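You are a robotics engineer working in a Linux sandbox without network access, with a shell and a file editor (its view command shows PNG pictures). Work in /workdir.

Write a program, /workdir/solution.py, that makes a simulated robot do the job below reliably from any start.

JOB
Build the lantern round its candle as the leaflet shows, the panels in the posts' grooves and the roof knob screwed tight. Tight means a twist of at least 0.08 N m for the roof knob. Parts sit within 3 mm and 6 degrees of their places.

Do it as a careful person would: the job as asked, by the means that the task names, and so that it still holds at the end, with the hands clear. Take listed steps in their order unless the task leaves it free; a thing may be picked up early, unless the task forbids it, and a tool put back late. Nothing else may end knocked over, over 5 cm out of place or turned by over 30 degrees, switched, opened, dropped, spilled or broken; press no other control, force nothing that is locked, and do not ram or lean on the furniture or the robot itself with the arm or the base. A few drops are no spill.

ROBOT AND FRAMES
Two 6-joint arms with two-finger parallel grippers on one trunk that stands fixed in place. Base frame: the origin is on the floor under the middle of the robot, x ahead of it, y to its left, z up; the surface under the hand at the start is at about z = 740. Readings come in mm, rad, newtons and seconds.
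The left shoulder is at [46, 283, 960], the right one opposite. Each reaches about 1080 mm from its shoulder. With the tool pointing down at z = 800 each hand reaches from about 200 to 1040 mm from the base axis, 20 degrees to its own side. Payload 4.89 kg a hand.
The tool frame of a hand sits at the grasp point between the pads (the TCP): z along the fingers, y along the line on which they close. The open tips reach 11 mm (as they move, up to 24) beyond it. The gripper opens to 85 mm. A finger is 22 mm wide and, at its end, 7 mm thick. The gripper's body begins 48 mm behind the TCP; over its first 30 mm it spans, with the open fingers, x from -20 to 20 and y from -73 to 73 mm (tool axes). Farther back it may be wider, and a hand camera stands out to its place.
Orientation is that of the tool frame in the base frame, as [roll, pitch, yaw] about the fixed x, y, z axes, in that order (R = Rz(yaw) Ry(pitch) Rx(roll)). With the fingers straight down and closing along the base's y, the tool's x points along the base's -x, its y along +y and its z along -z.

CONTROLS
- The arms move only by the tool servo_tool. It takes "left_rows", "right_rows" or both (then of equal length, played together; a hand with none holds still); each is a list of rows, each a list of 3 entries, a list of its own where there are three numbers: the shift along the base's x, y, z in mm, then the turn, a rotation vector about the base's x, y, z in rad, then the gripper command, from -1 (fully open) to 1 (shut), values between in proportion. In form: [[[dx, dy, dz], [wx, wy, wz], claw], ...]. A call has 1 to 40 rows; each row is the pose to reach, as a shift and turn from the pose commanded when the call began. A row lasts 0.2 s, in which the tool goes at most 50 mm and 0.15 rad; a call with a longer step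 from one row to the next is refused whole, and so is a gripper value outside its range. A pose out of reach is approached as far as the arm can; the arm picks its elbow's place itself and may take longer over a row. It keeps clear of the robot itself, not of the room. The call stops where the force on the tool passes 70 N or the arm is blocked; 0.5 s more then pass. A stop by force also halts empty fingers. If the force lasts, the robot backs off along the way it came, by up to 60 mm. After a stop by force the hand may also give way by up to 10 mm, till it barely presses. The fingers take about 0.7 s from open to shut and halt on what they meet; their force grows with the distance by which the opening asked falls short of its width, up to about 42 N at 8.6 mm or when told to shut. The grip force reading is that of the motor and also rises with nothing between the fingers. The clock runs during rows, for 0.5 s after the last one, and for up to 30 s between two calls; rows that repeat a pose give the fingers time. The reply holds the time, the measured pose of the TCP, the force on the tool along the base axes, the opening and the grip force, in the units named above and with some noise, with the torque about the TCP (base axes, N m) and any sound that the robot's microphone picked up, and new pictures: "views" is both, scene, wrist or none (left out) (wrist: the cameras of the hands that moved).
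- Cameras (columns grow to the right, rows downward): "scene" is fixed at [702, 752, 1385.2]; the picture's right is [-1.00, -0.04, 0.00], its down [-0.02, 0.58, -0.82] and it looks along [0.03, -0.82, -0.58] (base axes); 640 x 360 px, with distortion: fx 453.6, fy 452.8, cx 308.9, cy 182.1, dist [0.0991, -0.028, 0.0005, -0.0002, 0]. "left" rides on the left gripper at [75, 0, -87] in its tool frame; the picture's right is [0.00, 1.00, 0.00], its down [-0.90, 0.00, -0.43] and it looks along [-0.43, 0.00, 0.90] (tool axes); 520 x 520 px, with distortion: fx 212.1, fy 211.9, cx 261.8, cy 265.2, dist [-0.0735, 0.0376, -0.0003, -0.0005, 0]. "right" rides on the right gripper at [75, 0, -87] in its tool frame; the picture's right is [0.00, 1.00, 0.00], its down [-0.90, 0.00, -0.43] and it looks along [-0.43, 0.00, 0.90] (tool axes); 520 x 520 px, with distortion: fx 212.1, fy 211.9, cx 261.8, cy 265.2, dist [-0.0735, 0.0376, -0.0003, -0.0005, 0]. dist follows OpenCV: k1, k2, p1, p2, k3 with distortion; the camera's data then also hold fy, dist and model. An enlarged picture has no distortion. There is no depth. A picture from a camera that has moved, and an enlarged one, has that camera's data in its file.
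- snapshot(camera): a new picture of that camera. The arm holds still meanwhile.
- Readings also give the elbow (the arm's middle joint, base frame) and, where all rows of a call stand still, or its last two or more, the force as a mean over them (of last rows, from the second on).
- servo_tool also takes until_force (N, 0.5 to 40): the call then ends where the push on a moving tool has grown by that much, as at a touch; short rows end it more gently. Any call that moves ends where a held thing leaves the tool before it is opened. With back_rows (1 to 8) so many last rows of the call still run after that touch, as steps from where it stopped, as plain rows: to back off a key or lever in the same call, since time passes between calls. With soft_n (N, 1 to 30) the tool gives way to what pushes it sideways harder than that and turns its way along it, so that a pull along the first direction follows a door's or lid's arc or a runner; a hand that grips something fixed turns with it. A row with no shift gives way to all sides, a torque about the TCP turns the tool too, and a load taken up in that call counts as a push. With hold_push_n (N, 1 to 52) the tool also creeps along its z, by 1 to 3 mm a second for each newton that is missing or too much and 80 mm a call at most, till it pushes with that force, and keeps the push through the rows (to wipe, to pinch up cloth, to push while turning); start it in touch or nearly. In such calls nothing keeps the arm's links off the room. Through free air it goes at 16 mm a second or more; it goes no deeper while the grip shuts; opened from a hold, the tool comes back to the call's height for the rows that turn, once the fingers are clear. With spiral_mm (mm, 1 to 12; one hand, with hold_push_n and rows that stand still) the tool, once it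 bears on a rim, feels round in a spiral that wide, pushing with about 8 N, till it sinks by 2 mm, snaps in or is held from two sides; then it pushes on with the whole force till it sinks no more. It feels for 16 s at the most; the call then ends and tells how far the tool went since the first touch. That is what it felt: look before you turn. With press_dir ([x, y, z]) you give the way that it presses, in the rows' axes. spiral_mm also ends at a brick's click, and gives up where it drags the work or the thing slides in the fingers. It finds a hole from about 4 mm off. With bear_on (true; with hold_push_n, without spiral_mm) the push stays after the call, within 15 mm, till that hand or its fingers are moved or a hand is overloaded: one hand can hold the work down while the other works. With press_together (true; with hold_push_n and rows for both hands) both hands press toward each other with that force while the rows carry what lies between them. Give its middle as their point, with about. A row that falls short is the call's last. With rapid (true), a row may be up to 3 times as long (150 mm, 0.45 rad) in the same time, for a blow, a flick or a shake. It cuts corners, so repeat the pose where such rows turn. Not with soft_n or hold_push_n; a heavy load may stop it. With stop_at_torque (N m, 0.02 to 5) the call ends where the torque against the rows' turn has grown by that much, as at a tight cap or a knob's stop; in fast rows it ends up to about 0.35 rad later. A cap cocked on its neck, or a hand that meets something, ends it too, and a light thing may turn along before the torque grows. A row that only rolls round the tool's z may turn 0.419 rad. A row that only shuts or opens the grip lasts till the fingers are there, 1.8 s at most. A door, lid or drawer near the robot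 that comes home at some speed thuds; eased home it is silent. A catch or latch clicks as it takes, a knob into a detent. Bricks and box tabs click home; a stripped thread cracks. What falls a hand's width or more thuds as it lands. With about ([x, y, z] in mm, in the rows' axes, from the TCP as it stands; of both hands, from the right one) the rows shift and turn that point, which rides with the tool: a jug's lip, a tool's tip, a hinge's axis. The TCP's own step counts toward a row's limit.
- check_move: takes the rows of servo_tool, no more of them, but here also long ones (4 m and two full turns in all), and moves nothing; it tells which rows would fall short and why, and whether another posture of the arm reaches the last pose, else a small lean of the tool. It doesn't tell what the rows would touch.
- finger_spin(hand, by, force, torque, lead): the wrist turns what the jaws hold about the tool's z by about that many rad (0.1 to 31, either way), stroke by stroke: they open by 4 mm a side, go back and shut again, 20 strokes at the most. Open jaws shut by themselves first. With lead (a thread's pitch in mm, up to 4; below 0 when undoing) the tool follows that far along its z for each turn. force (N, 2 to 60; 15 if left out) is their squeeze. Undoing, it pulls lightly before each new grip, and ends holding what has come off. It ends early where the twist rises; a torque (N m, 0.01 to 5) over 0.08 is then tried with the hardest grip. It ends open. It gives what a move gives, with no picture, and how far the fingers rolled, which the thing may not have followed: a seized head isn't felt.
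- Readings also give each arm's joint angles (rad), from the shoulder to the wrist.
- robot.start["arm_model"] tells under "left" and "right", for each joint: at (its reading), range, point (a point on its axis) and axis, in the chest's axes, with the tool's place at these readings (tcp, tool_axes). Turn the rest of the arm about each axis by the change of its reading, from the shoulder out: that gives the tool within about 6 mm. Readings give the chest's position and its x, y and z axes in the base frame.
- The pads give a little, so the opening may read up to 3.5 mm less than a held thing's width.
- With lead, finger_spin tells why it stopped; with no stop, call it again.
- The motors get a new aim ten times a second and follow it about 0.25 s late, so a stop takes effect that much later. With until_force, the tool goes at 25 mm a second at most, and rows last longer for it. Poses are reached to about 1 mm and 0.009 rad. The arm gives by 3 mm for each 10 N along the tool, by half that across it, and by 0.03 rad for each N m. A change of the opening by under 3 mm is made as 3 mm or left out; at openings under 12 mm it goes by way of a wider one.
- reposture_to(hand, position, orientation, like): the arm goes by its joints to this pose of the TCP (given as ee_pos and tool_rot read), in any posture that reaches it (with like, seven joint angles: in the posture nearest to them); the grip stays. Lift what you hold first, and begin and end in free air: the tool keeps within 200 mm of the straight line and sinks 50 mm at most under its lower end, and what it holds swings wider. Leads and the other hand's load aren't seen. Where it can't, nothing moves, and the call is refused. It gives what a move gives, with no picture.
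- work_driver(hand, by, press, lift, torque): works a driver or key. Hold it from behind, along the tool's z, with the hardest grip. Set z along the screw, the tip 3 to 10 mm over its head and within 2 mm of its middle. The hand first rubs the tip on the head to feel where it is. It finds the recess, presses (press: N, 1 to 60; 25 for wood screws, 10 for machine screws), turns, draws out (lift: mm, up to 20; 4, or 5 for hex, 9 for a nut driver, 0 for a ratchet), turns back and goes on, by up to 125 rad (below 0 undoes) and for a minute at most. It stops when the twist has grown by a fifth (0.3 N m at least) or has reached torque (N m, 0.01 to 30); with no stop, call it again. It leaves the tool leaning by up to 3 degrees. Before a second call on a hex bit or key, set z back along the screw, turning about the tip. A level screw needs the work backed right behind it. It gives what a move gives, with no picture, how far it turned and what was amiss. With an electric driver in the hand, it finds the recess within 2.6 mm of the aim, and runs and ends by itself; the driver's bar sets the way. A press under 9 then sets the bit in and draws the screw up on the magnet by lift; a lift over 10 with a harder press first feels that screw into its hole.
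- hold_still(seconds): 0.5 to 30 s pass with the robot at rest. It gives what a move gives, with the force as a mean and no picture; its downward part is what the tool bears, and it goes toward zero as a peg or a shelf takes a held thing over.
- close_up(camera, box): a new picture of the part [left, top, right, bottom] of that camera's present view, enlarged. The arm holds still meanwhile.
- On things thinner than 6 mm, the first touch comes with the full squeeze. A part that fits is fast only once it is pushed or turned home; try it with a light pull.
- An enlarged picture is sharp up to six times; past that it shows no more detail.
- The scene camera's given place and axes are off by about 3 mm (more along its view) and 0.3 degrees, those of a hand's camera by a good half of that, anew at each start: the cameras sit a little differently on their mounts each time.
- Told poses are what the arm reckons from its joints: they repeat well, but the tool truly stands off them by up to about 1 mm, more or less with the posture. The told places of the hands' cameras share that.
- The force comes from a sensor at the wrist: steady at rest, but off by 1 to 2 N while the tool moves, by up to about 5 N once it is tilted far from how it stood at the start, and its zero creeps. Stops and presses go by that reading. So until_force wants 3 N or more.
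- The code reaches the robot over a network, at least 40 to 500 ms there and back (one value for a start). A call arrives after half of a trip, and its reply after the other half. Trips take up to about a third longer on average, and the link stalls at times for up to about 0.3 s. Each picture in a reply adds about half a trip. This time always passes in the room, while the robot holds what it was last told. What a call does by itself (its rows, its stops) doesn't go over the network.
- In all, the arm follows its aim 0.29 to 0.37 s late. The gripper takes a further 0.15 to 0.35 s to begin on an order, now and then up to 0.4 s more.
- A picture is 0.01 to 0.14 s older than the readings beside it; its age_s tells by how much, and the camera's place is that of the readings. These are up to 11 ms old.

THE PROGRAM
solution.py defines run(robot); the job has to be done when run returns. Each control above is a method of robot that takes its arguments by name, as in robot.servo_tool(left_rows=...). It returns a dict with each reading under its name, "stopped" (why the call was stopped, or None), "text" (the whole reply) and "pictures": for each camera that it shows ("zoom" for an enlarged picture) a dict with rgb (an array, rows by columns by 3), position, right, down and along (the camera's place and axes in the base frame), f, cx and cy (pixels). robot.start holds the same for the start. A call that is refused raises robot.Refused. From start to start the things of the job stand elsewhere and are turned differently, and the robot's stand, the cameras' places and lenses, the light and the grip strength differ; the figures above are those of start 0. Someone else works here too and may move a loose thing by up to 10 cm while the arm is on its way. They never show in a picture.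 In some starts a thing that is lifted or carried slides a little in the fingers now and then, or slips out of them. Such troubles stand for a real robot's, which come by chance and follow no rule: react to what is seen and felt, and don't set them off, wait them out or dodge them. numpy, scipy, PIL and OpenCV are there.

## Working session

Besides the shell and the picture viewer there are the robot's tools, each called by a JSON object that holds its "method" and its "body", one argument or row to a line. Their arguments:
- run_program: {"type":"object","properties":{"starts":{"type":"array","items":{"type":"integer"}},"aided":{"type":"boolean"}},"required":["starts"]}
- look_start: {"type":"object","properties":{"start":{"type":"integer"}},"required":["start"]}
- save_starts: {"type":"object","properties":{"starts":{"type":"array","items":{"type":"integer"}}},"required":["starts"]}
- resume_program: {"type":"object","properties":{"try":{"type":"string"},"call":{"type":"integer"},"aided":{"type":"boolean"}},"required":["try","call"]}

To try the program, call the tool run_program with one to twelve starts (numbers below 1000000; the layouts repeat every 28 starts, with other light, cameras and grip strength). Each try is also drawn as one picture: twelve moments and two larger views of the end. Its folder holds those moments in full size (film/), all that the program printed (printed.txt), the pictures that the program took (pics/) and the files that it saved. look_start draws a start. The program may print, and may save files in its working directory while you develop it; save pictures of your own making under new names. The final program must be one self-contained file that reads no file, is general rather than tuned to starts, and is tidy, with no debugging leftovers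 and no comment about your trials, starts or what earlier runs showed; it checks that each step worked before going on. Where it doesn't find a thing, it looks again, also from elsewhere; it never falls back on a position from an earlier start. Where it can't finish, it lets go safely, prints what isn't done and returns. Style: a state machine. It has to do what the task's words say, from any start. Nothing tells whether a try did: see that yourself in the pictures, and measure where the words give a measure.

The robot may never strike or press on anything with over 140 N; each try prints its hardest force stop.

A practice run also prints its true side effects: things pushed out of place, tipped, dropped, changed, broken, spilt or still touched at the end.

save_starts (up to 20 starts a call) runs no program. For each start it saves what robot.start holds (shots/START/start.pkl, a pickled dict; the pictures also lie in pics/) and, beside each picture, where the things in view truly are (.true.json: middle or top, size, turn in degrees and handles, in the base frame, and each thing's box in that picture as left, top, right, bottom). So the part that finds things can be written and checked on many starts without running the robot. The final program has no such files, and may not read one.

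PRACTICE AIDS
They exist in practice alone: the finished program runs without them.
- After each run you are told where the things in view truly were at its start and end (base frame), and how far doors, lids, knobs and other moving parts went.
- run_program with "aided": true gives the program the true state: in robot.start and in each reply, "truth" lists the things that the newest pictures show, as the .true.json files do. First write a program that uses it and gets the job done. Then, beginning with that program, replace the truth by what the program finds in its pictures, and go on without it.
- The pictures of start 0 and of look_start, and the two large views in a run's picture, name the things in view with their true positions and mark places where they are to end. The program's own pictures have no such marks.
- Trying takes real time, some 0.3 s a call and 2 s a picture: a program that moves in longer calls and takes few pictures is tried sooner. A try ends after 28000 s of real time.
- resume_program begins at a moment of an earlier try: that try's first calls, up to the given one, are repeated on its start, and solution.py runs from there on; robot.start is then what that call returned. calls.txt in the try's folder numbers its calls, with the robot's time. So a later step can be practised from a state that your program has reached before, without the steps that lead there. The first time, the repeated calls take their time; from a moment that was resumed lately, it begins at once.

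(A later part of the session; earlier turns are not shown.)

```bash
cd /workdir && ls runs | tail -30 && wc -l src/* && python3 dev/rep.py '019*' 2>&1 | head -150
```

```text
016_start0
016_start29
016_start30
016_start32
016_start33
017_start0
017_start31
017_start34
017_start35
017_start36
018_start60
018_start63
018_start65
018_start66
018_start67
018_start69
018_start70
018_start75
018_start81
018_start82
019_start56
019_start59
019_start61
019_start62
019_start71
019_start73
019_start77
019_start78
019_start80
019_start83
  116 src/a_head.py
  134 src/b_shapes.py
  165 src/c_kit.py
  226 src/d_vision.py
  138 src/e_arm.py
  119 src/f_ways.py
  342 src/g_bench.py
  327 src/h_build.py
 1567 total
019_start56 disR1 canR1 posL1 posL1 posL1 posL1 panL2/3 panL2 panL2 panL2 topL23 rooR1 domR1 knoR22 knoR0 knoR0 knoR0 knoR1 surveys 9
   low: brin.top_frame.v120=0.58 brin.lantern.v120=0.35 ente.lantern.v121=0.23 ente.lantern.v122=0.24 ente.lantern.v123=0.25 ente.lantern.v124=0.25 ente.lantern.v125=0.25 ente.lantern.v126=0.25 ente.lantern.v127=0.25 ente.lantern.v128=0.26 ente.lantern.v129=0.24 ente.lantern.v130=0.24 ente.lantern.v131=0.26 ente.lantern.v132=0.25 ente.lantern.v133=0.27 ente.lantern.v134=0.24 ente.lantern.v135=0.26 ente.lantern.v136=0.27 ente.lantern.v137=0.26 ente.lantern.v138=0.26 ente.lantern.v139=0.24 ente.lantern.v140=0.28 ente.lantern.v141=0.28 ente.lantern.v142=0.25 ente.lantern.v176=0.47 ente.lantern.v177=0.54 ente.lantern.v178=0.51 ente.lantern.v179=0.59 ente.lantern.v180=0.51 ente.lantern.v181=0.5 ente.lantern.v182=0.44 ente.lantern.v183=0.52 ente.lantern.v184=0.52 ente.lantern.v185=0.5 ente.lantern.v186=0.49 ente.lantern.v187=0.52 ente.lantern.v188=0.47 ente.lantern.v189=0.48 ente.lantern.v190=0.47 ente.lantern.v191=0.44 ente.lantern.v192=0.48 ente.lantern.v193=0.41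 ente.lantern.v194=0.44 ente.lantern.v195=0.47 ente.lantern.v196=0.48 brin.lantern.v214=0.33 view.lantern.v231=0.36 view.roof.v231=0.49 brin.lantern.v236=0.29 brin.lantern.v253=0.32 view.lantern.v269=0.34 view.lantern.v285=0.34 view.lantern.v301=0.39 view.roof.v301=0.48 brin.lantern.v306=0.34 brin.lantern.v323=0.36 ente.lantern.v324=0.34
   notes: the top frame does not go in; the knob does not go in; survey:heard: thud; the lantern is not as it was left x6; the knob cannot be made out in the fingers; the right hand finds no way
019_start59 disR1 canR1 posL1 posL1 posL1 posL1 panL2/4 panR21/4 panR2/4 panL7 panL9/4 panR2/4 panR2/4 panR11/4 panR5/4 panL2/3 panL2/4 panR2/4 panR2/4 panR2/4 panR2/4 panR2/4 panR2 surveys 2
   low: brin.lantern.v095=0.52 ente.lantern.v096=0.54 ente.lantern.v097=0.5 ente.lantern.v098=0.46 ente.lantern.v099=0.46 ente.lantern.v100=0.47 ente.lantern.v101=0.48 ente.lantern.v102=0.46 ente.lantern.v103=0.5 ente.lantern.v104=0.45 ente.lantern.v105=0.46 ente.lantern.v106=0.42 ente.lantern.v107=0.45 ente.lantern.v108=0.43 ente.lantern.v109=0.46 ente.lantern.v110=0.43 ente.lantern.v111=0.47 ente.lantern.v112=0.46 ente.lantern.v113=0.47 ente.lantern.v114=0.5 ente.lantern.v115=0.46 ente.lantern.v116=0.46 brin.lantern.v127=0.3 brin.lantern.v155=0.48 ente.lantern.v156=0.47 ente.lantern.v157=0.53 ente.lantern.v158=0.47 ente.lantern.v159=0.47 ente.lantern.v160=0.48 ente.lantern.v161=0.48 ente.lantern.v162=0.45 rele.panel.v163=0.66 view.lantern.v164=0.67 brin.lantern.v169=0.57 ente.lantern.v170=0.59 ente.lantern.v171=0.6 ente.lantern.v172=0.59 ente.lantern.v173=0.6 ente.lantern.v174=0.59 ente.lantern.v175=0.59 ente.lantern.v176=0.6 ente.lantern.v177=0.6 ente.lantern.v178=0.6 view.lantern.v184=0.48 view.post.v184=0.65 brin.lantern.v190=0.41 ente.lantern.v191=0.39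 ente.lantern.v192=0.41 view.lantern.v198=0.46 view.post.v198=0.47 brin.lantern.v203=0.37 ente.lantern.v204=0.39 ente.lantern.v205=0.41 view.lantern.v211=0.48 brin.lantern.v216=0.59 ente.lantern.v217=0.53 ente.lantern.v218=0.54 ente.lantern.v219=0.51 ente.lantern.v220=0.55 ente.lantern.v221=0.51 ente.lantern.v222=0.57 ente.lantern.v223=0.55 ente.lantern.v224=0.52 ente.lantern.v225=0.54 ente.lantern.v226=0.52 ente.lantern.v227=0.53 view.lantern.v233=0.54 brin.lantern.v238=0.4 ente.lantern.v239=0.4 ente.lantern.v240=0.38 ente.lantern.v241=0.38 ente.lantern.v242=0.4 ente.lantern.v243=0.42 rele.panel.v248=0.66 view.lantern.v249=0.42 brin.lantern.v254=0.47 ente.lantern.v255=0.49 ente.lantern.v256=0.46 view.lantern.v259=0.48 brin.lantern.v264=0.46 ente.lantern.v265=0.46 ente.lantern.v266=0.43 view.lantern.v272=0.44 sigh.lantern.v275=0.39 brin.lantern.v278=0.47 ente.lantern.v279=0.42 ente.lantern.v280=0.47 rele.panel.v285=0.67 view.lantern.v286=0.45 brin.lantern.v291=0.46 ente.lantern.v292=0.45 ente.lantern.v293=0.53 rele.panel.v298=0.65 view.lantern.v299=0.46 pick.panel.v302=0.67 brin.lantern.v304=0.47 ente.lantern.v305=0.43 ente.lantern.v306=0.42 view.lantern.v312=0.47 pick.panel.v315=0.66 brin.lantern.v317=0.47 ente.lantern.v318=0.43 ente.lantern.v319=0.45 view.lantern.v325=0.48 brin.lantern.v330=0.48 ente.lantern.v331=0.43 ente.lantern.v332=0.46 view.lantern.v338=0.49 brin.lantern.v343=0.5 ente.lantern.v344=0.44 ente.lantern.v345=0.43
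   notes: the lantern is not as it was left; enter:right hand out of reach, approached as far as the arm can: r x4; lower:right hand out of reach, approached as far as the arm can: r
019_start61 disR5 canR1 posL1 posL1 posL2 posL1 panL2 panL2 panL2 panL2 topL1 rooL1 domR1 knoR0 knoR11 knoL0 surveys 2
   low: brin.lantern.v037=0.61 ente.lantern.v041=0.63 view.roof.v145=0.55 pick.knob.v148=0.2 view.roof.v152=0.6 ente.lantern.v159=0.44 ente.lantern.v160=0.51 ente.lantern.v161=0.44 ente.lantern.v162=0.61 ente.lantern.v163=0.57 ente.lantern.v164=0.58 ente.lantern.v165=0.52 ente.lantern.v166=0.47 ente.lantern.v167=0.48 ente.lantern.v168=0.48
019_start62 disR1 canR1 posL1 posL1 posL3 posL1 panL2 panL2 panL2/3 panL2 topL1 rooL0 rooL1 domR0 domR1 knoR1 surveys 3
   low: view.lantern.v153=0.66 view.lantern.v161=0.61 view.roof.v161=0.53
   notes: bring:stopped in row # (left hand): the held thing left the tool; ; the roof has left the fingers; bring:heard: thud; bring:stopped in row # (right hand): the held thing left the tool;; the dome has left the fingers
019_start71 disR1 canR1 posL1 posL2 posL1 posL1 panL2/4 panL2 panL2 panL2 topL1 rooR1 domR1 knoR44 knoR0 knoR0 knoR0 knoR0 knoR0 knoR0 surveys 8
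   low: view.roof.v141=0.62 ente.lantern.v148=0.45 ente.lantern.v149=0.46 ente.lantern.v150=0.47 ente.lantern.v151=0.46 ente.lantern.v152=0.47 ente.lantern.v154=0.65 ente.lantern.v155=0.51 ente.lantern.v156=0.64 ente.lantern.v157=0.59 ente.lantern.v158=0.6 ente.lantern.v159=0.48 ente.lantern.v160=0.47 ente.lantern.v161=0.65 ente.lantern.v162=0.62 ente.lantern.v166=0.48 ente.lantern.v167=0.51 ente.lantern.v173=0.39 ente.lantern.v174=0.44 ente.lantern.v175=0.64 ente.lantern.v176=0.42 ente.lantern.v177=0.48 ente.lantern.v178=0.67 ente.lantern.v179=0.64 ente.lantern.v180=0.33 ente.lantern.v181=0.27 ente.lantern.v182=0.39 ente.lantern.v184=0.5 ente.lantern.v185=0.6 ente.lantern.v186=0.6 ente.lantern.v187=0.64 ente.lantern.v188=0.63 ente.lantern.v189=0.6 ente.lantern.v191=0.63 ente.lantern.v192=0.61 ente.lantern.v193=0.53 view.lantern.v207=0.22 view.lantern.v224=0.24 view.lantern.v241=0.23 view.lantern.v258=0.25 view.lantern.v275=0.23 view.lantern.v292=0.23
   notes: enter:right hand out of reach, approached as far as the arm can: r x8; the knob does not go in x2; the lantern is not as it was left x6
019_start73 disR1 canR1 posL1 posL1 posL1 posL1 panL2 panL2 panL2 panL3 topL1 rooL1 domR1 knoR22 surveys 2
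   low: view.lantern.v141=0.65 view.roof.v141=0.6 ente.lantern.v147=0.66 ente.lantern.v148=0.43 ente.lantern.v149=0.46 ente.lantern.v150=0.46 ente.lantern.v151=0.45 ente.lantern.v152=0.44 ente.lantern.v153=0.52 ente.lantern.v154=0.46 ente.lantern.v155=0.49 ente.lantern.v156=0.48 ente.lantern.v157=0.54 ente.lantern.v158=0.49 ente.lantern.v159=0.54 ente.lantern.v160=0.5 ente.lantern.v161=0.52 ente.lantern.v162=0.47 ente.lantern.v163=0.52 ente.lantern.v164=0.52 ente.lantern.v165=0.51 ente.lantern.v166=0.5 ente.lantern.v167=0.46 ente.lantern.v168=0.51 brin.lantern.v184=0.2
   notes: the knob does not go in; the lantern is not as it was left; put_back:stopped in row # (right hand): the force on the tool passed x6; the right hand was held up on its way x6; put_back:stopped in row # (right hand): the force on the tool passed 
019_start77 disR1 canR1 posR1 posR1 posL2 posR1 panR2 panL2 panR2 panL2 topL1 rooR1 domR1 knoR1 surveys 1
   low: ente.lantern.v144=0.65
019_start78 disR1 canR1 posL1 posL1 posL1 posL1 panL2 panL2 panL2/4 panL2 topL1 rooL1 domR1 knoR44 knoR1 surveys 3
   low: view.lantern.v136=0.67 ente.lantern.v151=0.38 ente.lantern.v152=0.4 ente.lantern.v153=0.42 ente.lantern.v154=0.67 ente.lantern.v155=0.43 ente.lantern.v156=0.5 ente.lantern.v157=0.66 ente.lantern.v158=0.53 ente.lantern.v160=0.63 ente.lantern.v161=0.63 ente.lantern.v162=0.37 ente.lantern.v164=0.51 ente.lantern.v166=0.62 ente.lantern.v167=0.65 ente.lantern.v169=0.66 ente.lantern.v170=0.54 ente.lantern.v171=0.59 brin.lantern.v174=0.66 ente.lantern.v175=0.63 ente.lantern.v176=0.39 ente.lantern.v177=0.5 ente.lantern.v179=0.63 ente.lantern.v180=0.65 ente.lantern.v181=0.63 ente.lantern.v182=0.61 ente.lantern.v183=0.54 ente.lantern.v184=0.66 ente.lantern.v185=0.63 ente.lantern.v186=0.6 ente.lantern.v187=0.65 ente.lantern.v188=0.65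 ente.lantern.v189=0.47 ente.lantern.v190=0.66 ente.lantern.v191=0.64 ente.lantern.v192=0.63 ente.lantern.v193=0.65 ente.lantern.v194=0.63 ente.lantern.v195=0.51 ente.lantern.v196=0.52 view.lantern.v201=0.6 brin.lantern.v206=0.67 ente.lantern.v207=0.62
   notes: the knob does not go in x2
019_start80 disR1 canR1 posR1 posR1 posR1 posL1 panR2 panL2 panR2 panL2 topL1 rooR0 rooR1 domR1 knoR44 knoR44 knoR44 knoR1 surveys 8
   low: pick.roof.v129=0.09 ente.lantern.v156=0.47 ente.lantern.v157=0.48 ente.lantern.v158=0.59 ente.lantern.v159=0.65 ente.lantern.v160=0.67 ente.lantern.v161=0.48 ente.lantern.v162=0.61 ente.lantern.v163=0.63 ente.lantern.v166=0.65 ente.lantern.v181=0.4 ente.lantern.v182=0.6 ente.lantern.v183=0.5 ente.lantern.v186=0.67 ente.lantern.v187=0.65 ente.lantern.v188=0.51 ente.lantern.v189=0.48 ente.lantern.v190=0.66 ente.lantern.v191=0.62 ente.lantern.v192=0.61 ente.lantern.v193=0.61 ente.lantern.v194=0.64 ente.lantern.v196=0.6 ente.lantern.v197=0.66 ente.lantern.v199=0.57 ente.lantern.v201=0.66 view.lantern.v206=0.63 view.roof.v206=0.59 ente.lantern.v212=0.59 ente.lantern.v213=0.37 ente.lantern.v214=0.45 ente.lantern.v215=0.52 ente.lantern.v216=0.65 ente.lantern.v217=0.66 ente.lantern.v218=0.66 ente.lantern.v220=0.55 ente.lantern.v221=0.66 ente.lantern.v222=0.61 ente.lantern.v223=0.62 ente.lantern.v224=0.55 ente.lantern.v225=0.65 ente.lantern.v226=0.62 ente.lantern.v227=0.58 ente.lantern.v229=0.62 ente.lantern.v230=0.65 ente.lantern.v231=0.64 ente.lantern.v232=0.63 ente.lantern.v233=0.63 ente.lantern.v237=0.61 ente.lantern.v238=0.62 ente.lantern.v240=0.67 ente.lantern.v241=0.67 ente.lantern.v242=0.67 ente.lantern.v243=0.51 ente.lantern.v244=0.47 ente.lantern.v245=0.48 ente.lantern.v246=0.53 ente.lantern.v247=0.62 ente.lantern.v248=0.65 ente.lantern.v249=0.44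 ente.lantern.v250=0.54 ente.lantern.v253=0.64 ente.lantern.v254=0.63 ente.lantern.v256=0.62 ente.lantern.v257=0.65 view.lantern.v263=0.57 ente.lantern.v269=0.62 ente.lantern.v270=0.63 ente.lantern.v271=0.64 ente.lantern.v272=0.65 ente.lantern.v273=0.65 ente.lantern.v274=0.67 ente.lantern.v275=0.64 ente.lantern.v277=0.51 ente.lantern.v278=0.64 ente.lantern.v279=0.6 ente.lantern.v280=0.65 ente.lantern.v281=0.57 ente.lantern.v282=0.6 ente.lantern.v283=0.55 ente.lantern.v284=0.61 ente.lantern.v285=0.59 ente.lantern.v286=0.57 ente.lantern.v287=0.58 ente.lantern.v288=0.52 ente.lantern.v289=0.59 ente.lantern.v290=0.62 brin.lantern.v293=0.6 ente.lantern.v294=0.53 ente.lantern.v295=0.66 ente.lantern.v296=0.63 ente.lantern.v297=0.61 ente.lantern.v298=0.59 ente.lantern.v299=0.65 ente.lantern.v300=0.59 ente.lantern.v301=0.64 ente.lantern.v302=0.63 ente.lantern.v304=0.61 ente.lantern.v305=0.65 ente.lantern.v307=0.63 ente.lantern.v308=0.56 ente.lantern.v309=0.6 ente.lantern.v310=0.57 ente.lantern.v311=0.21 ente.lantern.v312=0.23 ente.lantern.v313=0.49 ente.lantern.v314=0.51 ente.lantern.v315=0.58 view.lantern.v330=0.37 view.roof.v330=0.54 brin.lantern.v335=0.41 ente.lantern.v336=0.34
   notes: the knob does not go in x6; put_back:stopped in row # (right hand): the force on the tool passed ; the right hand was held up on its way; the knob cannot be made out in the fingers; the right hand finds no way
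019_start83 disR1 canR1 posR3 posL1 posL1 posL1 panL2 panL2 panL2 panL2 topL0 topL1 rooR1 domR1 knoR1 surveys 2
   low: pick.top_frame.v122=0.24
```

```bash
cd /workdir && cat src/h_build.py
```

```text
# ---------------------------------------------------------------------------------------------
# The state machine: each state does one step, checks it and gives the next state.
#
#   begin -> survey -> choose -> view_seat -> sight -> pick -> bring -> enter -> lower -> release
#   release -> choose, for the next part; the knob goes by tighten; the end is inspect -> park.
#   Any trouble leads to recover, and from there by put_back or release to a new survey.
# ---------------------------------------------------------------------------------------------

HOVER = 3.0             # how high over its hole a part is lined up
PECKS = np.r_[np.zeros((2, 3)), circle(0.5, 0, 4), circle(1.0, 0, 8)[[1, 5, 3, 7, 0, 4, 2, 6]], circle(1.6, 0, 8)]
CANT = 4.5 * DEG        # a panel goes into its grooves corner by corner
RACK_PLAY = 2.2 * DEG   # how far a panel may be tipped in its rack, to bring it within reach
TIGHT = 0.13            # N m, well over what the job asks
PATIENCE = 7            # how often a state may come round before one more part is in its place


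def entries(seat, grip):
    """The part's poses, as seen from its seat, where it meets a rim; each with the point that is to go in."""
    if seat.kind is not PANEL:
        return [(pose(seat.depth * Z), np.zeros(3))]
    far = -np.sign(grip[0, 0])      # the end that is turned away from the camera goes first
    corners = [side * 51.5 * X for side in (far, -far)]
    return [(pose(corner * 49.7 / 51.5 + seat.depth * Z, far * CANT * Y) @ pose(-corner), corner) for corner in corners]


class Builder:
    def __init__(self, robot):
        self.robot, self.bench = robot, Bench(robot)
        self.hand = self.bench.hands[1]
        self.seat = self.part = self.plan = self.origin = None
        self.snags = 0                              # troubles since the part was picked up
        self.shunned = collections.Counter()        # troubles by hand, kind of part and hold
        self.tight = self.ending = False
        self.doubts = []

    def run(self):
        state, visits = self.begin, collections.Counter()
        while state:
            stage = state, len(self.bench.built)
            visits[stage] += 1
            try:
                state = state() if visits[stage] <= PATIENCE else self.give_up
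            except (Trouble, self.robot.Refused) as trouble:
                print(f"Trouble: {trouble}")
                state = None if self.ending else self.recover
        self.report()

    def begin(self):
        for hand in self.bench.hands:
            hand.shift(max(hand.home[2, 3] - hand.tool[2, 3], 0) * Z)
        self.bench.find_board()
        return self.survey

    def survey(self):
        if not self.hand.load:
            self.part = None
        self.bench.survey()
        return self.bring if self.hand.load else self.choose

    def choose(self):
        """Ticks off a part that is in its place. Then takes the farthest open seat of the leaflet's
        next step, and the part, hand and grip that suit it."""
        bench, self.part = self.bench, None
        seats = next(filter(None, ([seat for seat in step if not seat.thing] for step in bench.steps)), None)
        if seats is None:
            return self.inspect
        kind = seats[0].kind
        parts = [thing for thing in bench.things if thing.kind is kind and thing not in bench.built + bench.lost]
        for seat, part in itertools.product(seats, parts):
            if bench.at_seat(seat, part):
                if bench.in_place(seat, part) and (self.tight or not seat.thread):
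                    part.where = min(part.where @ kind.turns, key=lambda turn: distance(turn, bench.home(seat)))
                    seat.thing = part
                    return self.choose
                seats, parts = [seat], [part]
                break
        if not parts or bench.base in bench.lost:
            raise Trouble(f"the {(kind if not parts else BASE).name} is not to be found")
        seats = sorted(seats, key=lambda seat: -bench.goal(seat)[0, 3])[:len(parts)]
        plans = [min(pair) for pair in zip(*(self.plans(hand, seats, parts) for hand in bench.hands))]
        costs = np.reshape([plan.cost for plan in plans], (len(seats), -1))
        costs[1:] = np.minimum(costs[1:], BARRED)
        plan = plans[linear_sum_assignment(costs)[1][0]]
        if plan.cost >= 6 * BARRED:
            raise Trouble(f"no grip takes the {kind.name} to its place")
        bench.take_up(plan.hand)
        self.seat, self.plan, self.hand, self.part = seats[0], plan, plan.hand, plan.part
        self.part.where = self.part.where @ plan.pick_grip @ inverse(plan.place_grip)
        return self.view_seat

    def plans(self, hand, seats, parts):
        """For each seat and each part, this hand's best plan; later seats need not mind the other parts."""
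        bench, kind = self.bench, seats[0].kind
        room = bench.room + [(IDLE_HAND, other.home) for other in bench.hands if other is not hand]
        tips = [0 * Y, -RACK_PLAY * Y] if kind is PANEL else [0 * Y]
        dislikes = kind.dislikes + [20 * self.shunned[hand, kind, hold] ** 2 for hold in range(len(kind.grips))]

        @functools.cache
        def picks(part, later):
            obstacles = room + bench.shapes(*(parts if later else [part]))
            return [grip_costs(hand, kind, tipped(part.where, tip), obstacles, kind.lift) + 30 * tip.any() for tip in tips]

        for seat in seats:
            later = seat is not seats[0]
            gone = [part for part in parts if later or bench.at_seat(seat, part)]
            goal, obstacles = bench.goal(seat), room + bench.shapes(*gone)
            places = grip_costs(hand, kind, goal, obstacles, seat.depth + 15)
            tools = [shifted(goal, HOVER * Z) @ entries(seat, grip)[0][0] @ grip for grip in kind.grips.reshape(-1, 4, 4)]
            places += 6 * risk(hand, np.array(tools), obstacles, kind.width).reshape(places.shape)
            places += dislikes[:, None] + 10 * (hand is not self.hand)
            for part in parts:
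                yield min(best_plan(hand, part, tip, costs, places) for tip, costs in zip(tips, picks(part, later)))

    def view_seat(self):
        """Measures what is to bear the part, while the hand is still empty."""
        bench, hand = self.bench, self.hand
        marks = bench.marks(self.seat) + 0.5 * Z
        middle, bearers = marks.mean(axis=0), [bearer.thing for bearer, _ in self.seat.marks]
        liked = hand.aiming(bench.goal(self.seat) @ self.plan.place_grip, middle, 190 + 0.4 * np.ptp(marks, axis=0).max())
        hand.jaws(OPEN)
        bench.face(hand, marks, liked, subjects=bearers + [self.part])
        view = hand.look(marks, 45)
        if not bench.measure_lantern(view, 3.0, middle):
            raise Trouble("the lantern is not as it was left")
        for bearer in bearers:
            if bearer is not bench.base:
                bench.measure(view, bearer, 1.0)
        return self.sight

    def sight(self):
        """Makes sure, from a safe height, that the part and the things round it are still there."""
        bench, hand, part = self.bench, self.hand, self.part
        before, corners, missing = part.where, part.corners, len(bench.lost)
        liked = hand.aiming(part.where @ self.plan.place_grip, carry(part.where, part.shape.high[2] * Z), 230)
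        bench.face(hand, carry(part.where, part.shape.skin), liked, corners[:, 2].max() + 25, [part])
        if not bench.measure(hand.look(corners, 25), part, 4.0):
            bench.lose(part)
        bench.check(hand, part)
        if len(bench.lost) > missing:
            return self.survey
        return self.pick if distance(before, part.where) < 8 else self.choose

    def pick(self):
        """Measures the part from right above, grips it and lifts it clear."""
        bench, hand, part, plan = self.bench, self.hand, self.part, self.plan
        kind, before, seated = part.kind, part.where, bench.at_seat(self.seat, part)
        hand.jaws(kind.opening)
        bench.travel(hand, raised(hand, tipped(part.where, plan.tip) @ plan.place_grip, kind.rise))
        if not bench.measure(hand.look(part.corners, 10), part, 2.1):
            bench.lose(part)
            return self.survey
        if distance(before, part.where) > 30:
            return self.choose
        self.origin, self.snags = tipped(part.where, plan.tip), 0
        tool = self.origin @ plan.place_grip
        hand.move(raised(hand, tool, kind.rise), step=10.0)
        hand.move(tool, step=4.0, until_force=8.0)
        if distance(hand.tool, tool) > 4:
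            raise Trouble(f"the fingers meet something on their way round the {kind.name}")
        if seated and self.seat.thread:
            return self.tighten
        hand.jaws(0)
        if abs(hand.width - kind.width + 1) > 3.5:
            raise Trouble(f"the fingers have not closed on the {kind.name}")
        hand.load, hand.grip = part, inverse(hand.tool) @ self.origin
        lift = self.seat.depth + 15 - min(self.height(), self.seat.depth) if seated else kind.lift
        hand.move(raised(hand, hand.aimed, lift), step=5.0, until_force=15.0)
        if hand.stopped:
            hand.load = None
            raise Trouble(f"the {kind.name} does not come free")
        lifted = part.where
        bench.measure_load(hand, hand.look(part.corners, 10), 0.008)
        slide = (lifted - part.where)[2, 3]
        return self.bring if slide < 0.4 * kind.grasp else self.put_back

    def bring(self):
        """Carries the part over its seat, and looks whether either has shifted."""
        bench, hand, seat = self.bench, self.hand, self.seat
        bench.travel(hand, raised(hand, bench.goal(seat) @ inverse(hand.grip), seat.depth + 15))
        view = hand.look(np.r_[self.part.corners, bench.marks(seat)], 25)
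        bench.measure_load(hand, view)
        if not bench.measure_lantern(view, 2.0, bench.marks(seat).mean(axis=0)):
            raise Trouble("the lantern is not as it was left")
        return self.enter

    def enter(self):
        """Lines the part up by sight and pecks with it until it goes in."""
        bench, hand, seat = self.bench, self.hand, self.seat
        for entry, point in entries(seat, inverse(hand.grip)):
            for offset in PECKS:
                hand.settle(shifted(bench.goal(seat) @ entry, HOVER * Z), point)
                self.look_at_seat()
                rim = shifted(bench.goal(seat) @ entry, offset)
                hand.settle(shifted(rim, HOVER * Z), point)
                hand.feel(HOVER + 6.5, 1.5)
                if carry(self.part.where, point)[2] < carry(rim, point)[2] - min(3.2, seat.depth - 1.8):
                    break
            else:
                raise Trouble(f"the {seat.kind.name} does not go in")
        return self.lower

    def look_at_seat(self):
        bench, hand = self.bench, self.hand
        marks = bench.marks(self.seat)
        view = hand.look(np.vstack([self.part.corners] + [marks + corner for corner in square(10, 0)]), 6)
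        bench.measure_load(hand, view)
        bench.measure_lantern(view, 0.7, marks.mean(axis=0))

    def height(self):
        return (self.part.where - self.bench.goal(self.seat))[2, 3]

    def lower(self):
        """Lets the part down until its seat bears it."""
        bench, hand, seat = self.bench, self.hand, self.seat
        if seat.kind is PANEL:
            hand.settle(shifted(bench.goal(seat), (seat.depth - 11) * Z), np.zeros(3))
        for force in 5.0, 7.0, 9.0, 12.0:
            if self.height() < 10 or not hand.feel(self.height() - 6, 3.5, force):
                if hand.feel(max(self.height(), 0) + 3 + 0.7 * force, 1.5, force) and self.height() < 2.2:
                    return self.tighten if seat.thread else self.release
            self.look_at_seat()
            hand.shift(np.clip(place_of(bench.goal(seat) - self.part.where), -1, 1) * (1, 1, 0) + Z)
        if self.height() < seat.depth - 8:      # caught deep in its seat, it is let go rather than pulled at
            return self.release
        raise Trouble(f"the {seat.kind.name} does not come down on its seat")

    def tighten(self):
        """Spins the knob on until the wrist feels the torque."""
        hand, axis = self.hand, place_of(self.bench.goal(self.seat))
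        hand.load, self.tight = None, False
        for _ in range(5):
            if hand.spin(20.0, TIGHT):
                self.tight = True
                return self.release
            hand.shift((axis - place_of(hand.aimed)) * (1, 1, 0))
        raise Trouble("the knob does not come tight")

    def let_go(self):
        hand, kind = self.hand, self.part.kind
        hand.load = None
        hand.jaws(kind.opening)
        hand.move(raised(hand, hand.aimed, kind.rise), step=8.0)

    def release(self):
        """Lets go, draws back and looks where the part has stayed."""
        bench, part, seat = self.bench, self.part, self.seat
        self.let_go()
        if bench.at_seat(seat, part):
            home = bench.home(seat)
            caught = 4 < (part.where - home)[2, 3] < seat.depth + seat.thread
            guesses = [home, part.where] if caught else [home]
            view = self.hand.look(np.r_[part.corners, carry(home, part.shape.corners)], 10)
            part.where = max(guesses, key=lambda guess: bench.fit_resting(view, part.kind, guess, 1.5, bench.shapes(part))[1])
            if bench.measure(view, part, 1.5):
                return self.survey if bench.lost else self.choose
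        elif part.where[2, 3] > BOARD_TOP + 6:
            part.where = pose(place_of(part.where) * (1, 1, 0) + BOARD_TOP * Z, yaw_of(part.where) * Z)
        bench.lose(part)
        return self.survey

    def recover(self):
        """Draws back, and has the lantern and a part that is no longer held looked for anew."""
        bench, hand = self.bench, self.hand
        if not bench.base:
            return self.begin
        bench.lose(bench.base)
        if not self.part:
            return self.survey
        self.shunned[hand, self.part.kind, self.plan.hold] += 1
        if not hand.load:
            return self.release
        top = max(thing.corners[:, 2].max() for thing in bench.built) + 5
        lift = np.clip(top - self.part.corners[:, 2].min(), 10, 140)
        hand.move(raised(hand, hand.aimed, lift), step=10.0, until_force=20.0)
        self.snags += 1
        return self.survey if self.snags < 2 else self.put_back

    def put_back(self):
        """Sets the part down where it was taken from, for a new grip."""
        hand, tool = self.hand, self.origin @ inverse(self.hand.grip)
        self.bench.travel(hand, raised(hand, tool, self.part.kind.lift))
        hand.move(shifted(tool, -5 * Z), step=3.0, until_force=6.0)
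        return self.release

    def give_up(self):
        """Sets down what is still held: where it was taken from, else on what is under it."""
        hand, self.ending = self.hand, True
        if hand.load:
            with contextlib.suppress(Trouble):
                self.put_back()
            hand.feel(self.part.corners[:, 2].min() - BENCH_TOP + 5, 4.0, 5.0)
            self.let_go()
        return self.park

    def inspect(self):
        """Looks the finished lantern over from two sides."""
        bench, hand, shares = self.bench, self.hand, {}
        corners = np.vstack([part.corners for part in bench.built])
        self.ending = True
        for yaw in -40 * DEG, 40 * DEG:
            with contextlib.suppress(NoWay):
                liked = hand.aiming(tool_pose(Z, yaw, 25 * DEG), carry(bench.base.where, 130 * Z), 360)
                bench.face(hand, corners[::20], liked, subjects=bench.built)
                view = hand.look(corners, 10)
                bench.measure_lantern(view, 2.0)
                for part in bench.built:
                    if len(view.trace(part.shape, part.where, bench.shapes(part))[0]) > 25:
                        share = bench.fit_resting(view, part.kind, part.where, 1.0, bench.shapes(part))[1]
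                        shares[part] = max(share, shares.get(part, 0.0))
        self.doubts = [part.kind.name for part, share in shares.items() if share < 0.7 * SURE]
        return self.park

    def park(self):
        for hand in self.bench.hands:
            self.bench.travel(hand, hand.home)

    def report(self):
        undone = [f"{seat.kind.name} not in its place" for seat in self.bench.seats if not seat.thing]
        undone += [f"{name} no longer seen in its place" for name in self.doubts]
        undone += ["roof knob not tight"] * (not self.tight)
        print("Not done: " + "; ".join(undone) if undone else "The lantern is built and its knob is tight.")


def run(robot):
    Builder(robot).run()
```

```bash
cd /workdir && cat src/a_head.py src/b_shapes.py src/c_kit.py
```

```text
"""Builds the lantern kit round its candle, as its leaflet shows.

The parts are found and measured by fitting their edges to the hand cameras' pictures. A state
machine takes them one by one, lines each up over its seat and lowers it by touch.
"""

import collections
import contextlib
import dataclasses
import functools
import itertools
import math

import cv2
import numpy as np
from scipy.optimize import least_squares, linear_sum_assignment
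from scipy.sparse.csgraph import dijkstra
from scipy.spatial import ConvexHull
from scipy.spatial.transform import Rotation


class Trouble(Exception):
    """A step did not go as it should."""


class NoWay(Trouble):
    """A hand cannot get where it is to go; nothing has moved."""


# ---------------------------------------------------------------------------------------------
# Poses are 4 x 4 matrices in the base frame; lengths are in mm, angles in rad.
# ---------------------------------------------------------------------------------------------

X, Y, Z = np.eye(3)
DEG = math.pi / 180
QUARTER = math.pi / 2


def vec(*values):
    return np.array(values, float)


def length(v):
    return np.linalg.norm(v, axis=-1)


def unit(v):
    return v / length(v)[..., None]


def pose(at=(0, 0, 0), turn=(0, 0, 0)):
    matrix = np.eye(4)
    matrix[:3, :3] = Rotation.from_rotvec(turn).as_matrix()
    matrix[:3, 3] = at
    return matrix


def inverse(matrix):
    return np.linalg.inv(matrix)


def place_of(matrix):
    return matrix[..., :3, 3].copy()


def turn_between(start, end):
    return Rotation.from_matrix(end[..., :3, :3] @ np.swapaxes(start[..., :3, :3], -1, -2)).as_rotvec()


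def carry(matrix, points):
    return np.asarray(points, float) @ matrix[:3, :3].T + matrix[:3, 3]


def shifted(matrix, shift):
    moved = matrix.copy()
    moved[..., :3, 3] += shift
    return moved


def turned(matrix, turn, about):
    return pose(about, turn) @ pose(-np.asarray(about, float)) @ matrix


def tipped(matrix, turn):
    return turned(matrix, turn, place_of(matrix))


def between(start, end, shares):
    """Poses on the straight way from one pose to another."""
    poses = np.tile(start, (len(shares), 1, 1))
    poses[:, :3, :3] = Rotation.from_rotvec(np.outer(shares, turn_between(start, end))).as_matrix() @ start[:3, :3]
    return shifted(poses, np.outer(shares, place_of(end) - place_of(start)))


def yaw_of(matrix):
    return math.atan2(matrix[1, 0] - matrix[0, 1], matrix[0, 0] + matrix[1, 1])


def tilt_of(matrix):
    return math.acos(np.clip(matrix[2, 2], -1, 1))


def wrap(angle, period=2 * math.pi):
    return (angle + period / 2) % period - period / 2


def planar_fit(points, targets):
    """The level shift and turn that brings points nearest to their targets."""
    a, b = ((p - p.mean(axis=0)) @ (1, 1j, 0) for p in (points, targets))
    return shifted(turned(np.eye(4), np.angle((b * a.conj()).sum()) * Z, points.mean(axis=0)),
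                   (targets - points).mean(axis=0) * (1, 1, 0))


def tool_pose(at, yaw=0.0, lean=0.0):
    """Fingers down; the yaw turns them, the lean tips them away from the camera."""
    return pose(at, yaw * Z) @ pose(turn=(math.pi - lean) * Y)


# ---------------------------------------------------------------------------------------------
# Shapes
# ---------------------------------------------------------------------------------------------

def rectangle(half_x, half_y, z):
    return vec((half_x, half_y, z), (-half_x, half_y, z), (-half_x, -half_y, z), (half_x, -half_y, z))


def square(half, z, x=0.0, y=0.0):
    return rectangle(half, half, z) + (x, y, 0)


def circle(radius, z, corners=48):
    angles = np.arange(corners) * 2 * math.pi / corners
    return np.c_[radius * np.cos(angles), radius * np.sin(angles), np.full(corners, float(z))]


def box(low, high):
    return vec(*itertools.product(*zip(low, high)))


def lathe(*profile):
    """The corners of a round solid, from its (radius, z) pairs."""
    return np.vstack([circle(radius, z) for radius, z in profile])


def loop(corners):
    return list(zip(corners, np.roll(corners, -1, axis=0)))


def cage(lower, upper):
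    return loop(lower) + loop(upper) + list(zip(lower, upper))


def sample(segments, spacing):
    """Points along the segments, each with its segment's direction."""
    points, tangents = [np.zeros((0, 3))], [np.zeros((0, 3))]
    for a, b in segments:
        count = max(1, round(length(b - a) / spacing))
        points.append(a + (np.arange(count)[:, None] + 0.5) / count * (b - a))
        tangents.append(np.tile(unit(b - a), (count, 1)))
    return np.vstack(points), np.vstack(tangents)


class Shape:
    """A thing as a camera sees it: sharp edges, round outlines and the convex solids that hide them."""

    def __init__(self, solids=(), edges=(), spacing=3.0, rounds=(), hollow=False):
        self.solids, self.edges, self.spacing, self.rounds = list(solids), list(edges), spacing, list(rounds)
        hulls = self.solids + [corners[::3] for corners in self.rounds if not hollow]
        self.planes = [np.unique(ConvexHull(corners).equations.round(6), axis=0) for corners in hulls]
        self.corners = np.vstack(hulls)
        self.low, self.high = self.corners.min(axis=0), self.corners.max(axis=0)
        self.middle = (self.low + self.high) / 2
        self.points, self.tangents = sample(self.edges, spacing)
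        skin = np.r_[self.corners, self.points]
        self.skin = skin[np.unique(skin // 12, axis=0, return_index=True)[1]]

    def outline(self, eye):
        """Edge points and directions for an eye given in the shape's own frame."""
        segments = []
        for corners in self.rounds:
            seen = Rotation.align_vectors([Z], [corners.mean(axis=0) - eye])[0].apply(corners - eye)
            segments += loop(corners[ConvexHull(seen[:, :2] / seen[:, 2:]).vertices])
        points, tangents = sample(segments, self.spacing)
        return np.r_[self.points, points], np.r_[self.tangents, tangents]

    def hides(self, eye, points, skin=0.4):
        """Which sight lines from the eye to the points pass through the shape (all in its frame)."""
        hidden = np.zeros(len(points), bool)
        for planes in self.planes:
            start = planes[:, :3] @ eye + planes[:, 3] + skin
            slope = (points - eye) @ planes[:, :3].T
            slope[np.abs(slope) < 1e-9] = 1e-9
            crossing = -start / slope
            enter = np.where(slope < 0, crossing, 0).max(axis=1)
            leave = np.where(slope > 0, crossing, 1).min(axis=1)
            hidden |= np.maximum(enter, 0) < np.minimum(leave, 1)
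        return hidden

    def gap(self, points, radii, enough):
        """How far balls (in the shape's frame) stay off it at the least; below zero they cut into it."""
        gaps = length(np.maximum(np.maximum(self.low - points, points - self.high), 0))
        near = gaps - radii < enough
        depths = np.min([(points[near] @ p[:, :3].T + p[:, 3]).max(axis=1) for p in self.planes], axis=0)
        gaps[near] = np.where(gaps[near] > 0, np.maximum(gaps[near], depths), depths)
        return gaps - radii


def merged(items):
    """One shape from several, each given with its pose."""
    def gathered(name):
        return [carry(where, piece) for shape, where in items for piece in getattr(shape, name)]

    return Shape(gathered("solids"), gathered("edges"), 3.0, gathered("rounds"))


def in_sight(eye, points, blockers):
    seen = np.ones(len(points), bool)
    for shape, where in blockers:
        back = inverse(where)
        seen[seen] = ~shape.hides(carry(back, eye), carry(back, points[seen]), -0.3)
    return seen


def fingertip(width):
    """How far the fingertips reach beyond the TCP at this opening."""
    return math.sqrt(57.2 ** 2 - (width / 2 - 5.7) ** 2) - 32.9


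@functools.lru_cache
def gripper_shape(width):
    """What the gripper hides from its camera, in the tool frame."""
    tip, half = fingertip(width), max(width, 0.0) / 2
    solids = [box((-25, -45, -130), (25, 45, -62))]
    for side in (vec(1, -1, 1), vec(1, 1, 1)):
        solids.append(side * box((-11, half, tip - 38), (11, half + 8, tip)))
        solids.append(side * box((-8, half, tip - 38), (8, half + 15, tip - 6)))
        solids.append(side * np.r_[box((-14, half, tip - 48), (14, half + 27, tip - 35)),
                                   box((-20, 5, -80), (20, 55 + half * 0.45, -55))])
    return Shape(solids)


def gripper_balls(width):
    """Balls (x, y, z, radius) that stand for the fingers, the body, the camera and the flange."""
    tip, half = fingertip(width), max(width, 0.0) / 2
    finger = [(x, half + 4, tip - z, 4) for x in (-7, 0, 7) for z in (4, 11, 18, 26, 34)]
    finger += [(x, half + 11, tip - z, 4) for x in (-4, 4) for z in (11, 19, 27, 35)]
    finger += [(0, half + 14, tip - 48, 14), (0, 42 + half / 3, -72, 19), (0, 22, -70, 22)]
    body = [(0, 0, -70, 22), (0, 0, -105, 42), (0, 0, -150, 46), (0, 0, -195, 46), (0, 0, -242, 48),
            (-50, 0, -105, 30), (48, 0, -108, 16), (80, 0, -98, 29)]
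    return np.r_[vec(*finger), vec(*finger) * (1, -1, 1, 1), vec(*body)]


# ---------------------------------------------------------------------------------------------
# The kit. Each part's origin is the middle of its foot, with z up.
# ---------------------------------------------------------------------------------------------

BENCH_TOP = 740.0
BOARD_TOP = BENCH_TOP + 9
PITCH = 58.0           # from the lantern's axis to a post's or a panel's middle
ROUND = 18             # a round part counts as one with so many equal sides


def quarters(matrix):
    return [pose(turn=k * QUARTER * Z) @ matrix for k in range(4)]


def base_shape():
    edges = cage(square(82, 1.2), square(82, 30)) + loop(circle(28.8, 30))
    for x, y, _ in square(PITCH, 0):
        edges += loop(square(11.5, 30, x, y))
    return Shape([box((-82, -82, 0), (82, 82, 30))], edges)


def post_shape():
    """A square bar with grooves in its faces +x and +y."""
    section = vec((-11, -11, 0), (11, -11, 0), (11, -3.6, 0), (6, -3.6, 0), (6, 3.6, 0), (11, 3.6, 0),
                  (11, 11, 0), (3.6, 11, 0), (3.6, 6, 0), (-3.6, 6, 0), (-3.6, 11, 0), (-11, 11, 0))
    solids = [box((-11, -11, 0), (6, 6, 140)), box((-11, -11, 0), (11, -3.6, 140)),
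              box((-11, -11, 0), (-3.6, 11, 140)), box((3.6, 3.6, 0), (11, 11, 140))]
    return Shape(solids, cage(section, section + 140 * Z), 2.0)


def panel_shape():
    """A frame in the x-z plane, with two diagonal bars."""
    solids = [box((-51.5, -3, 0), (-37.5, 3, 115)), box((37.5, -3, 0), (51.5, 3, 115)),
              box((-51.5, -3, 0), (51.5, 3, 14)), box((-51.5, -3, 101), (51.5, 3, 115))]
    for side in (-1, 1):
        ends = (side * 41, 10), (-side * 41, 105)
        solids.append(vec(*[(x + dx, y, z) for x, z in ends for dx in (-5, 5) for y in (-2.5, 2.5)]))
    edges = cage(rectangle(51.5, 3, 0), rectangle(51.5, 3, 115))
    for y in (-3, 3):
        edges += [(vec(x, y, 24), vec(x, y, 91)) for x in (-37.5, 37.5)]
        edges += [(vec(-28, y, z), vec(28, y, z)) for z in (14, 101)]
    for x, z in (51.5, 0), (51.5, 115), (37.5, 115):      # held, it is seen edge on: its short edges tell the most
        edges += [(vec(side * x, y - 0.2, z), vec(side * x, y + 0.2, z)) for side in (-1, 1) for y in (-1, -0.4, 0.4, 1)]
    return Shape(solids, edges)


def frame_shape():
    rails = [carry(where, box((44.3, -78, 0), (78, 78, 18))) for where in quarters(pose())]
    return Shape(rails, cage(square(78, 0), square(78, 18)) + cage(square(44.3, 1), square(44.3, 18)))


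def roof_shape():
    """A plug for the frame's opening, a hipped roof, a block and the knob's stud."""
    solids = [box((-43, -43, 0), (43, 43, 8)), np.r_[square(75, 8), square(74, 12), square(22, 43.2)],
              box((-19, -19, 43), (19, 19, 61.2))]
    edges = cage(square(74, 12), square(22, 43.2)) + loop(square(75, 8)) + cage(square(19, 43.2), square(19, 61.2))
    return Shape(solids, edges, rounds=[lathe((2.8, 62), (2.8, 85.5))])


def dish_shape():
    rings = [loop(circle(radius, z, 12)) for radius in (23.4, 28) for z in (0, 17)]
    solids = [np.vstack(wall) for wall in zip(*rings)] + [lathe((26, 0), (26, 5.5))[::4]]
    edges = loop(circle(28, 17)) + loop(circle(23.75, 17)) + loop(circle(22.6, 5.5))
    return Shape(solids, edges, 2.0, [lathe((26.8, 0), (28, 1.3), (28, 17))], hollow=True)


def candle_shape():
    wick = box((-1, -1, 70), (1, 1, 77))
    return Shape([wick], loop(circle(21.6, 69.6)), 2.0, [lathe((21.4, 0), (21.9, 0.6), (21.9, 69), (21, 70))])


def dome_shape():
    edges = loop(circle(27.05, 8.4)) + loop(circle(4.55, 14, 16))
    return Shape([], edges, 2.0, [lathe((26, 0), (27.05, 1), (27.05, 8.4), (11, 14))])


def knob_shape():
    return Shape(spacing=1.5, rounds=[lathe((9.6, 0), (13.5, 6), (14, 13), (13.55, 18), (9.3, 23), (4, 26))])


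def plate(half_x, half_y, low, high, spacing=3.0):
    return Shape([box((-half_x, -half_y, low), (half_x, half_y, high))], loop(rectangle(half_x, half_y, high)), spacing)


class Kind:
    """A sort of thing: its shape, how many turns about z leave it the same, and how it is gripped.

    A hold is the point that the fingertips reach down to, with the yaw of the fingers; the
    leans, in degrees, stand in the order in which they are liked. A rack has slots for other things.
    """

    def __init__(self, name, shape, sides, count=1, width=0.0, holds=(), leans=(), slots=()):
        self.name, self.shape, self.sides, self.count, self.width, self.slots = name, shape, sides, count, width, slots
        self.opening = width + 17
        self.grasp = shape.high[2] - holds[0][0][2] if holds else 0.0       # how far the fingers reach down it
        self.rise = self.grasp + 12                                         # till they are clear of it
        self.lift = 28.0 if count > 1 else 14.0                             # till it is clear of its rack or the board
        self.turns = np.array([pose(turn=k * 2 * math.pi / sides * Z) for k in range(sides)])
        grips, dislikes = [], []
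        for (at, yaw), (rank, lean) in itertools.product(holds, enumerate(leans)):
            sine = math.sin(lean * DEG)
            tips = pose(at, yaw * Z) @ tool_pose((12 * sine, 0, 11 * abs(sine)), 0, lean * DEG)
            grips.append(self.turns @ tips @ pose(-fingertip(width) * Z))
            dislikes.append((4 + 300 / self.grasp ** 1.2) * rank + abs(at[0]))
        self.grips, self.dislikes = np.array(grips), np.array(dislikes)     # tool poses, by hold and by turn


LEANS = (0, 10, -10, 20, -20, 30, -30, 38, -38, 45)
FORWARD_LEANS = (10, 0, 20, -10, 30, -20, 38, -30, 45, -38)
BASE = Kind("base", base_shape(), 4)
DISH = Kind("dish", dish_shape(), ROUND, 1, 56, [((0, 0, 7), 0)], LEANS)
CANDLE = Kind("candle", candle_shape(), ROUND, 1, 44, [((0, 0, 37), 0)], FORWARD_LEANS)
POST = Kind("post", post_shape(), 1, 4, 22, [((0, 0, 108), k * QUARTER) for k in range(4)], FORWARD_LEANS)
PANEL = Kind("panel", panel_shape(), 2, 4, 6, [((x, 0, 89), 0) for x in (0, -22, 22)], LEANS)
FRAME = Kind("top frame", frame_shape(), 4, 1, 33.7, [((0, y, 2.5), 0) for y in (-61.15, 61.15)], FORWARD_LEANS[:6])
ROOF = Kind("roof", roof_shape(), 4, 1, 38, [((0, 0, 45.5), 0)], FORWARD_LEANS[:6])
DOME = Kind("dome", dome_shape(), ROUND, 1, 53, [((0, 0, 2), 0)], LEANS[:5])
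KNOB = Kind("knob", knob_shape(), ROUND, 1, 27.5, [((0, 0, 2.5), 0)], LEANS[:1])
BOARD = Kind("work board", plate(175, 450, -9, 0, 8.0), 2)
POST_RACK = Kind("post rack", plate(55, 55, 0, 20), 4, slots=[(POST, at) for at in quarters(pose((33, 33, 4)))])
PANEL_RACK = Kind("panel rack", plate(95, 62, 0, 20), 2,
                  slots=[(PANEL, pose((x, 0, 4), QUARTER * Z)) for x in (-75, -25, 25, 75)])
POST_TOP = Shape(POST.shape.solids, [edge for edge in POST.shape.edges if min(edge[0][2], edge[1][2]) > 0], 1.0)
PLAIN_POST = Shape([box((-11, -11, 0), (11, 11, 140))], cage(square(11, 0), square(11, 140)))
RACKS = {POST: POST_RACK, PANEL: PANEL_RACK}
KIT = BASE, FRAME, PANEL_RACK, POST_RACK, ROOF, PANEL, POST, CANDLE, DOME, DISH, KNOB


class Thing:
    def __init__(self, kind, where):
        self.kind, self.shape, self.where = kind, kind.shape, where

    @property
    def corners(self):
        return carry(self.where, self.shape.corners)


class Seat:
    """A part's place, in the base's frame, with the marks on the things that bear it.

    The part goes in from depth mm above that place, and is then screwed on by thread mm more.
    """

    def __init__(self, kind, where, depth=0.0, marks=(), thread=0.0):
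        self.kind, self.where, self.depth, self.marks, self.thread = kind, where, depth, marks, thread
        self.thing = None


def leaflet():
    """The seats, step by step."""
    base = Seat(BASE, pose())
    dish = Seat(DISH, pose(24 * Z), 6, [(base, circle(29, 30, 8))])
    candle = Seat(CANDLE, pose(29.5 * Z), 11.5, [(dish, circle(23.75, 41, 8))])
    posts = [Seat(POST, where, 18, [(base, carry(where, square(11.5, 18)))])
             for where in quarters(pose((-PITCH, -PITCH, 12)))]
    panels = [Seat(PANEL, where, 122, [(posts[k], carry(where, [(-52, 0, 122)])),
                                       (posts[(k + 1) % 4], carry(where, [(52, 0, 122)]))])
              for k, where in enumerate(quarters(pose((0, -PITCH, 30))))]
    frame = Seat(FRAME, pose(146 * Z), 6, [(post, carry(post.where, [140 * Z])) for post in posts])
    roof = Seat(ROOF, pose(156 * Z), 8, [(frame, square(44.3, 164))])
    dome = Seat(DOME, pose(218 * Z), 24, [(roof, vec(242 * Z))])
    knob = Seat(KNOB, pose(238 * Z), 4, [(roof, vec(242 * Z))], 6)
    return [[base], [dish], [candle], posts, panels, [frame], [roof], [dome], [knob]]
```

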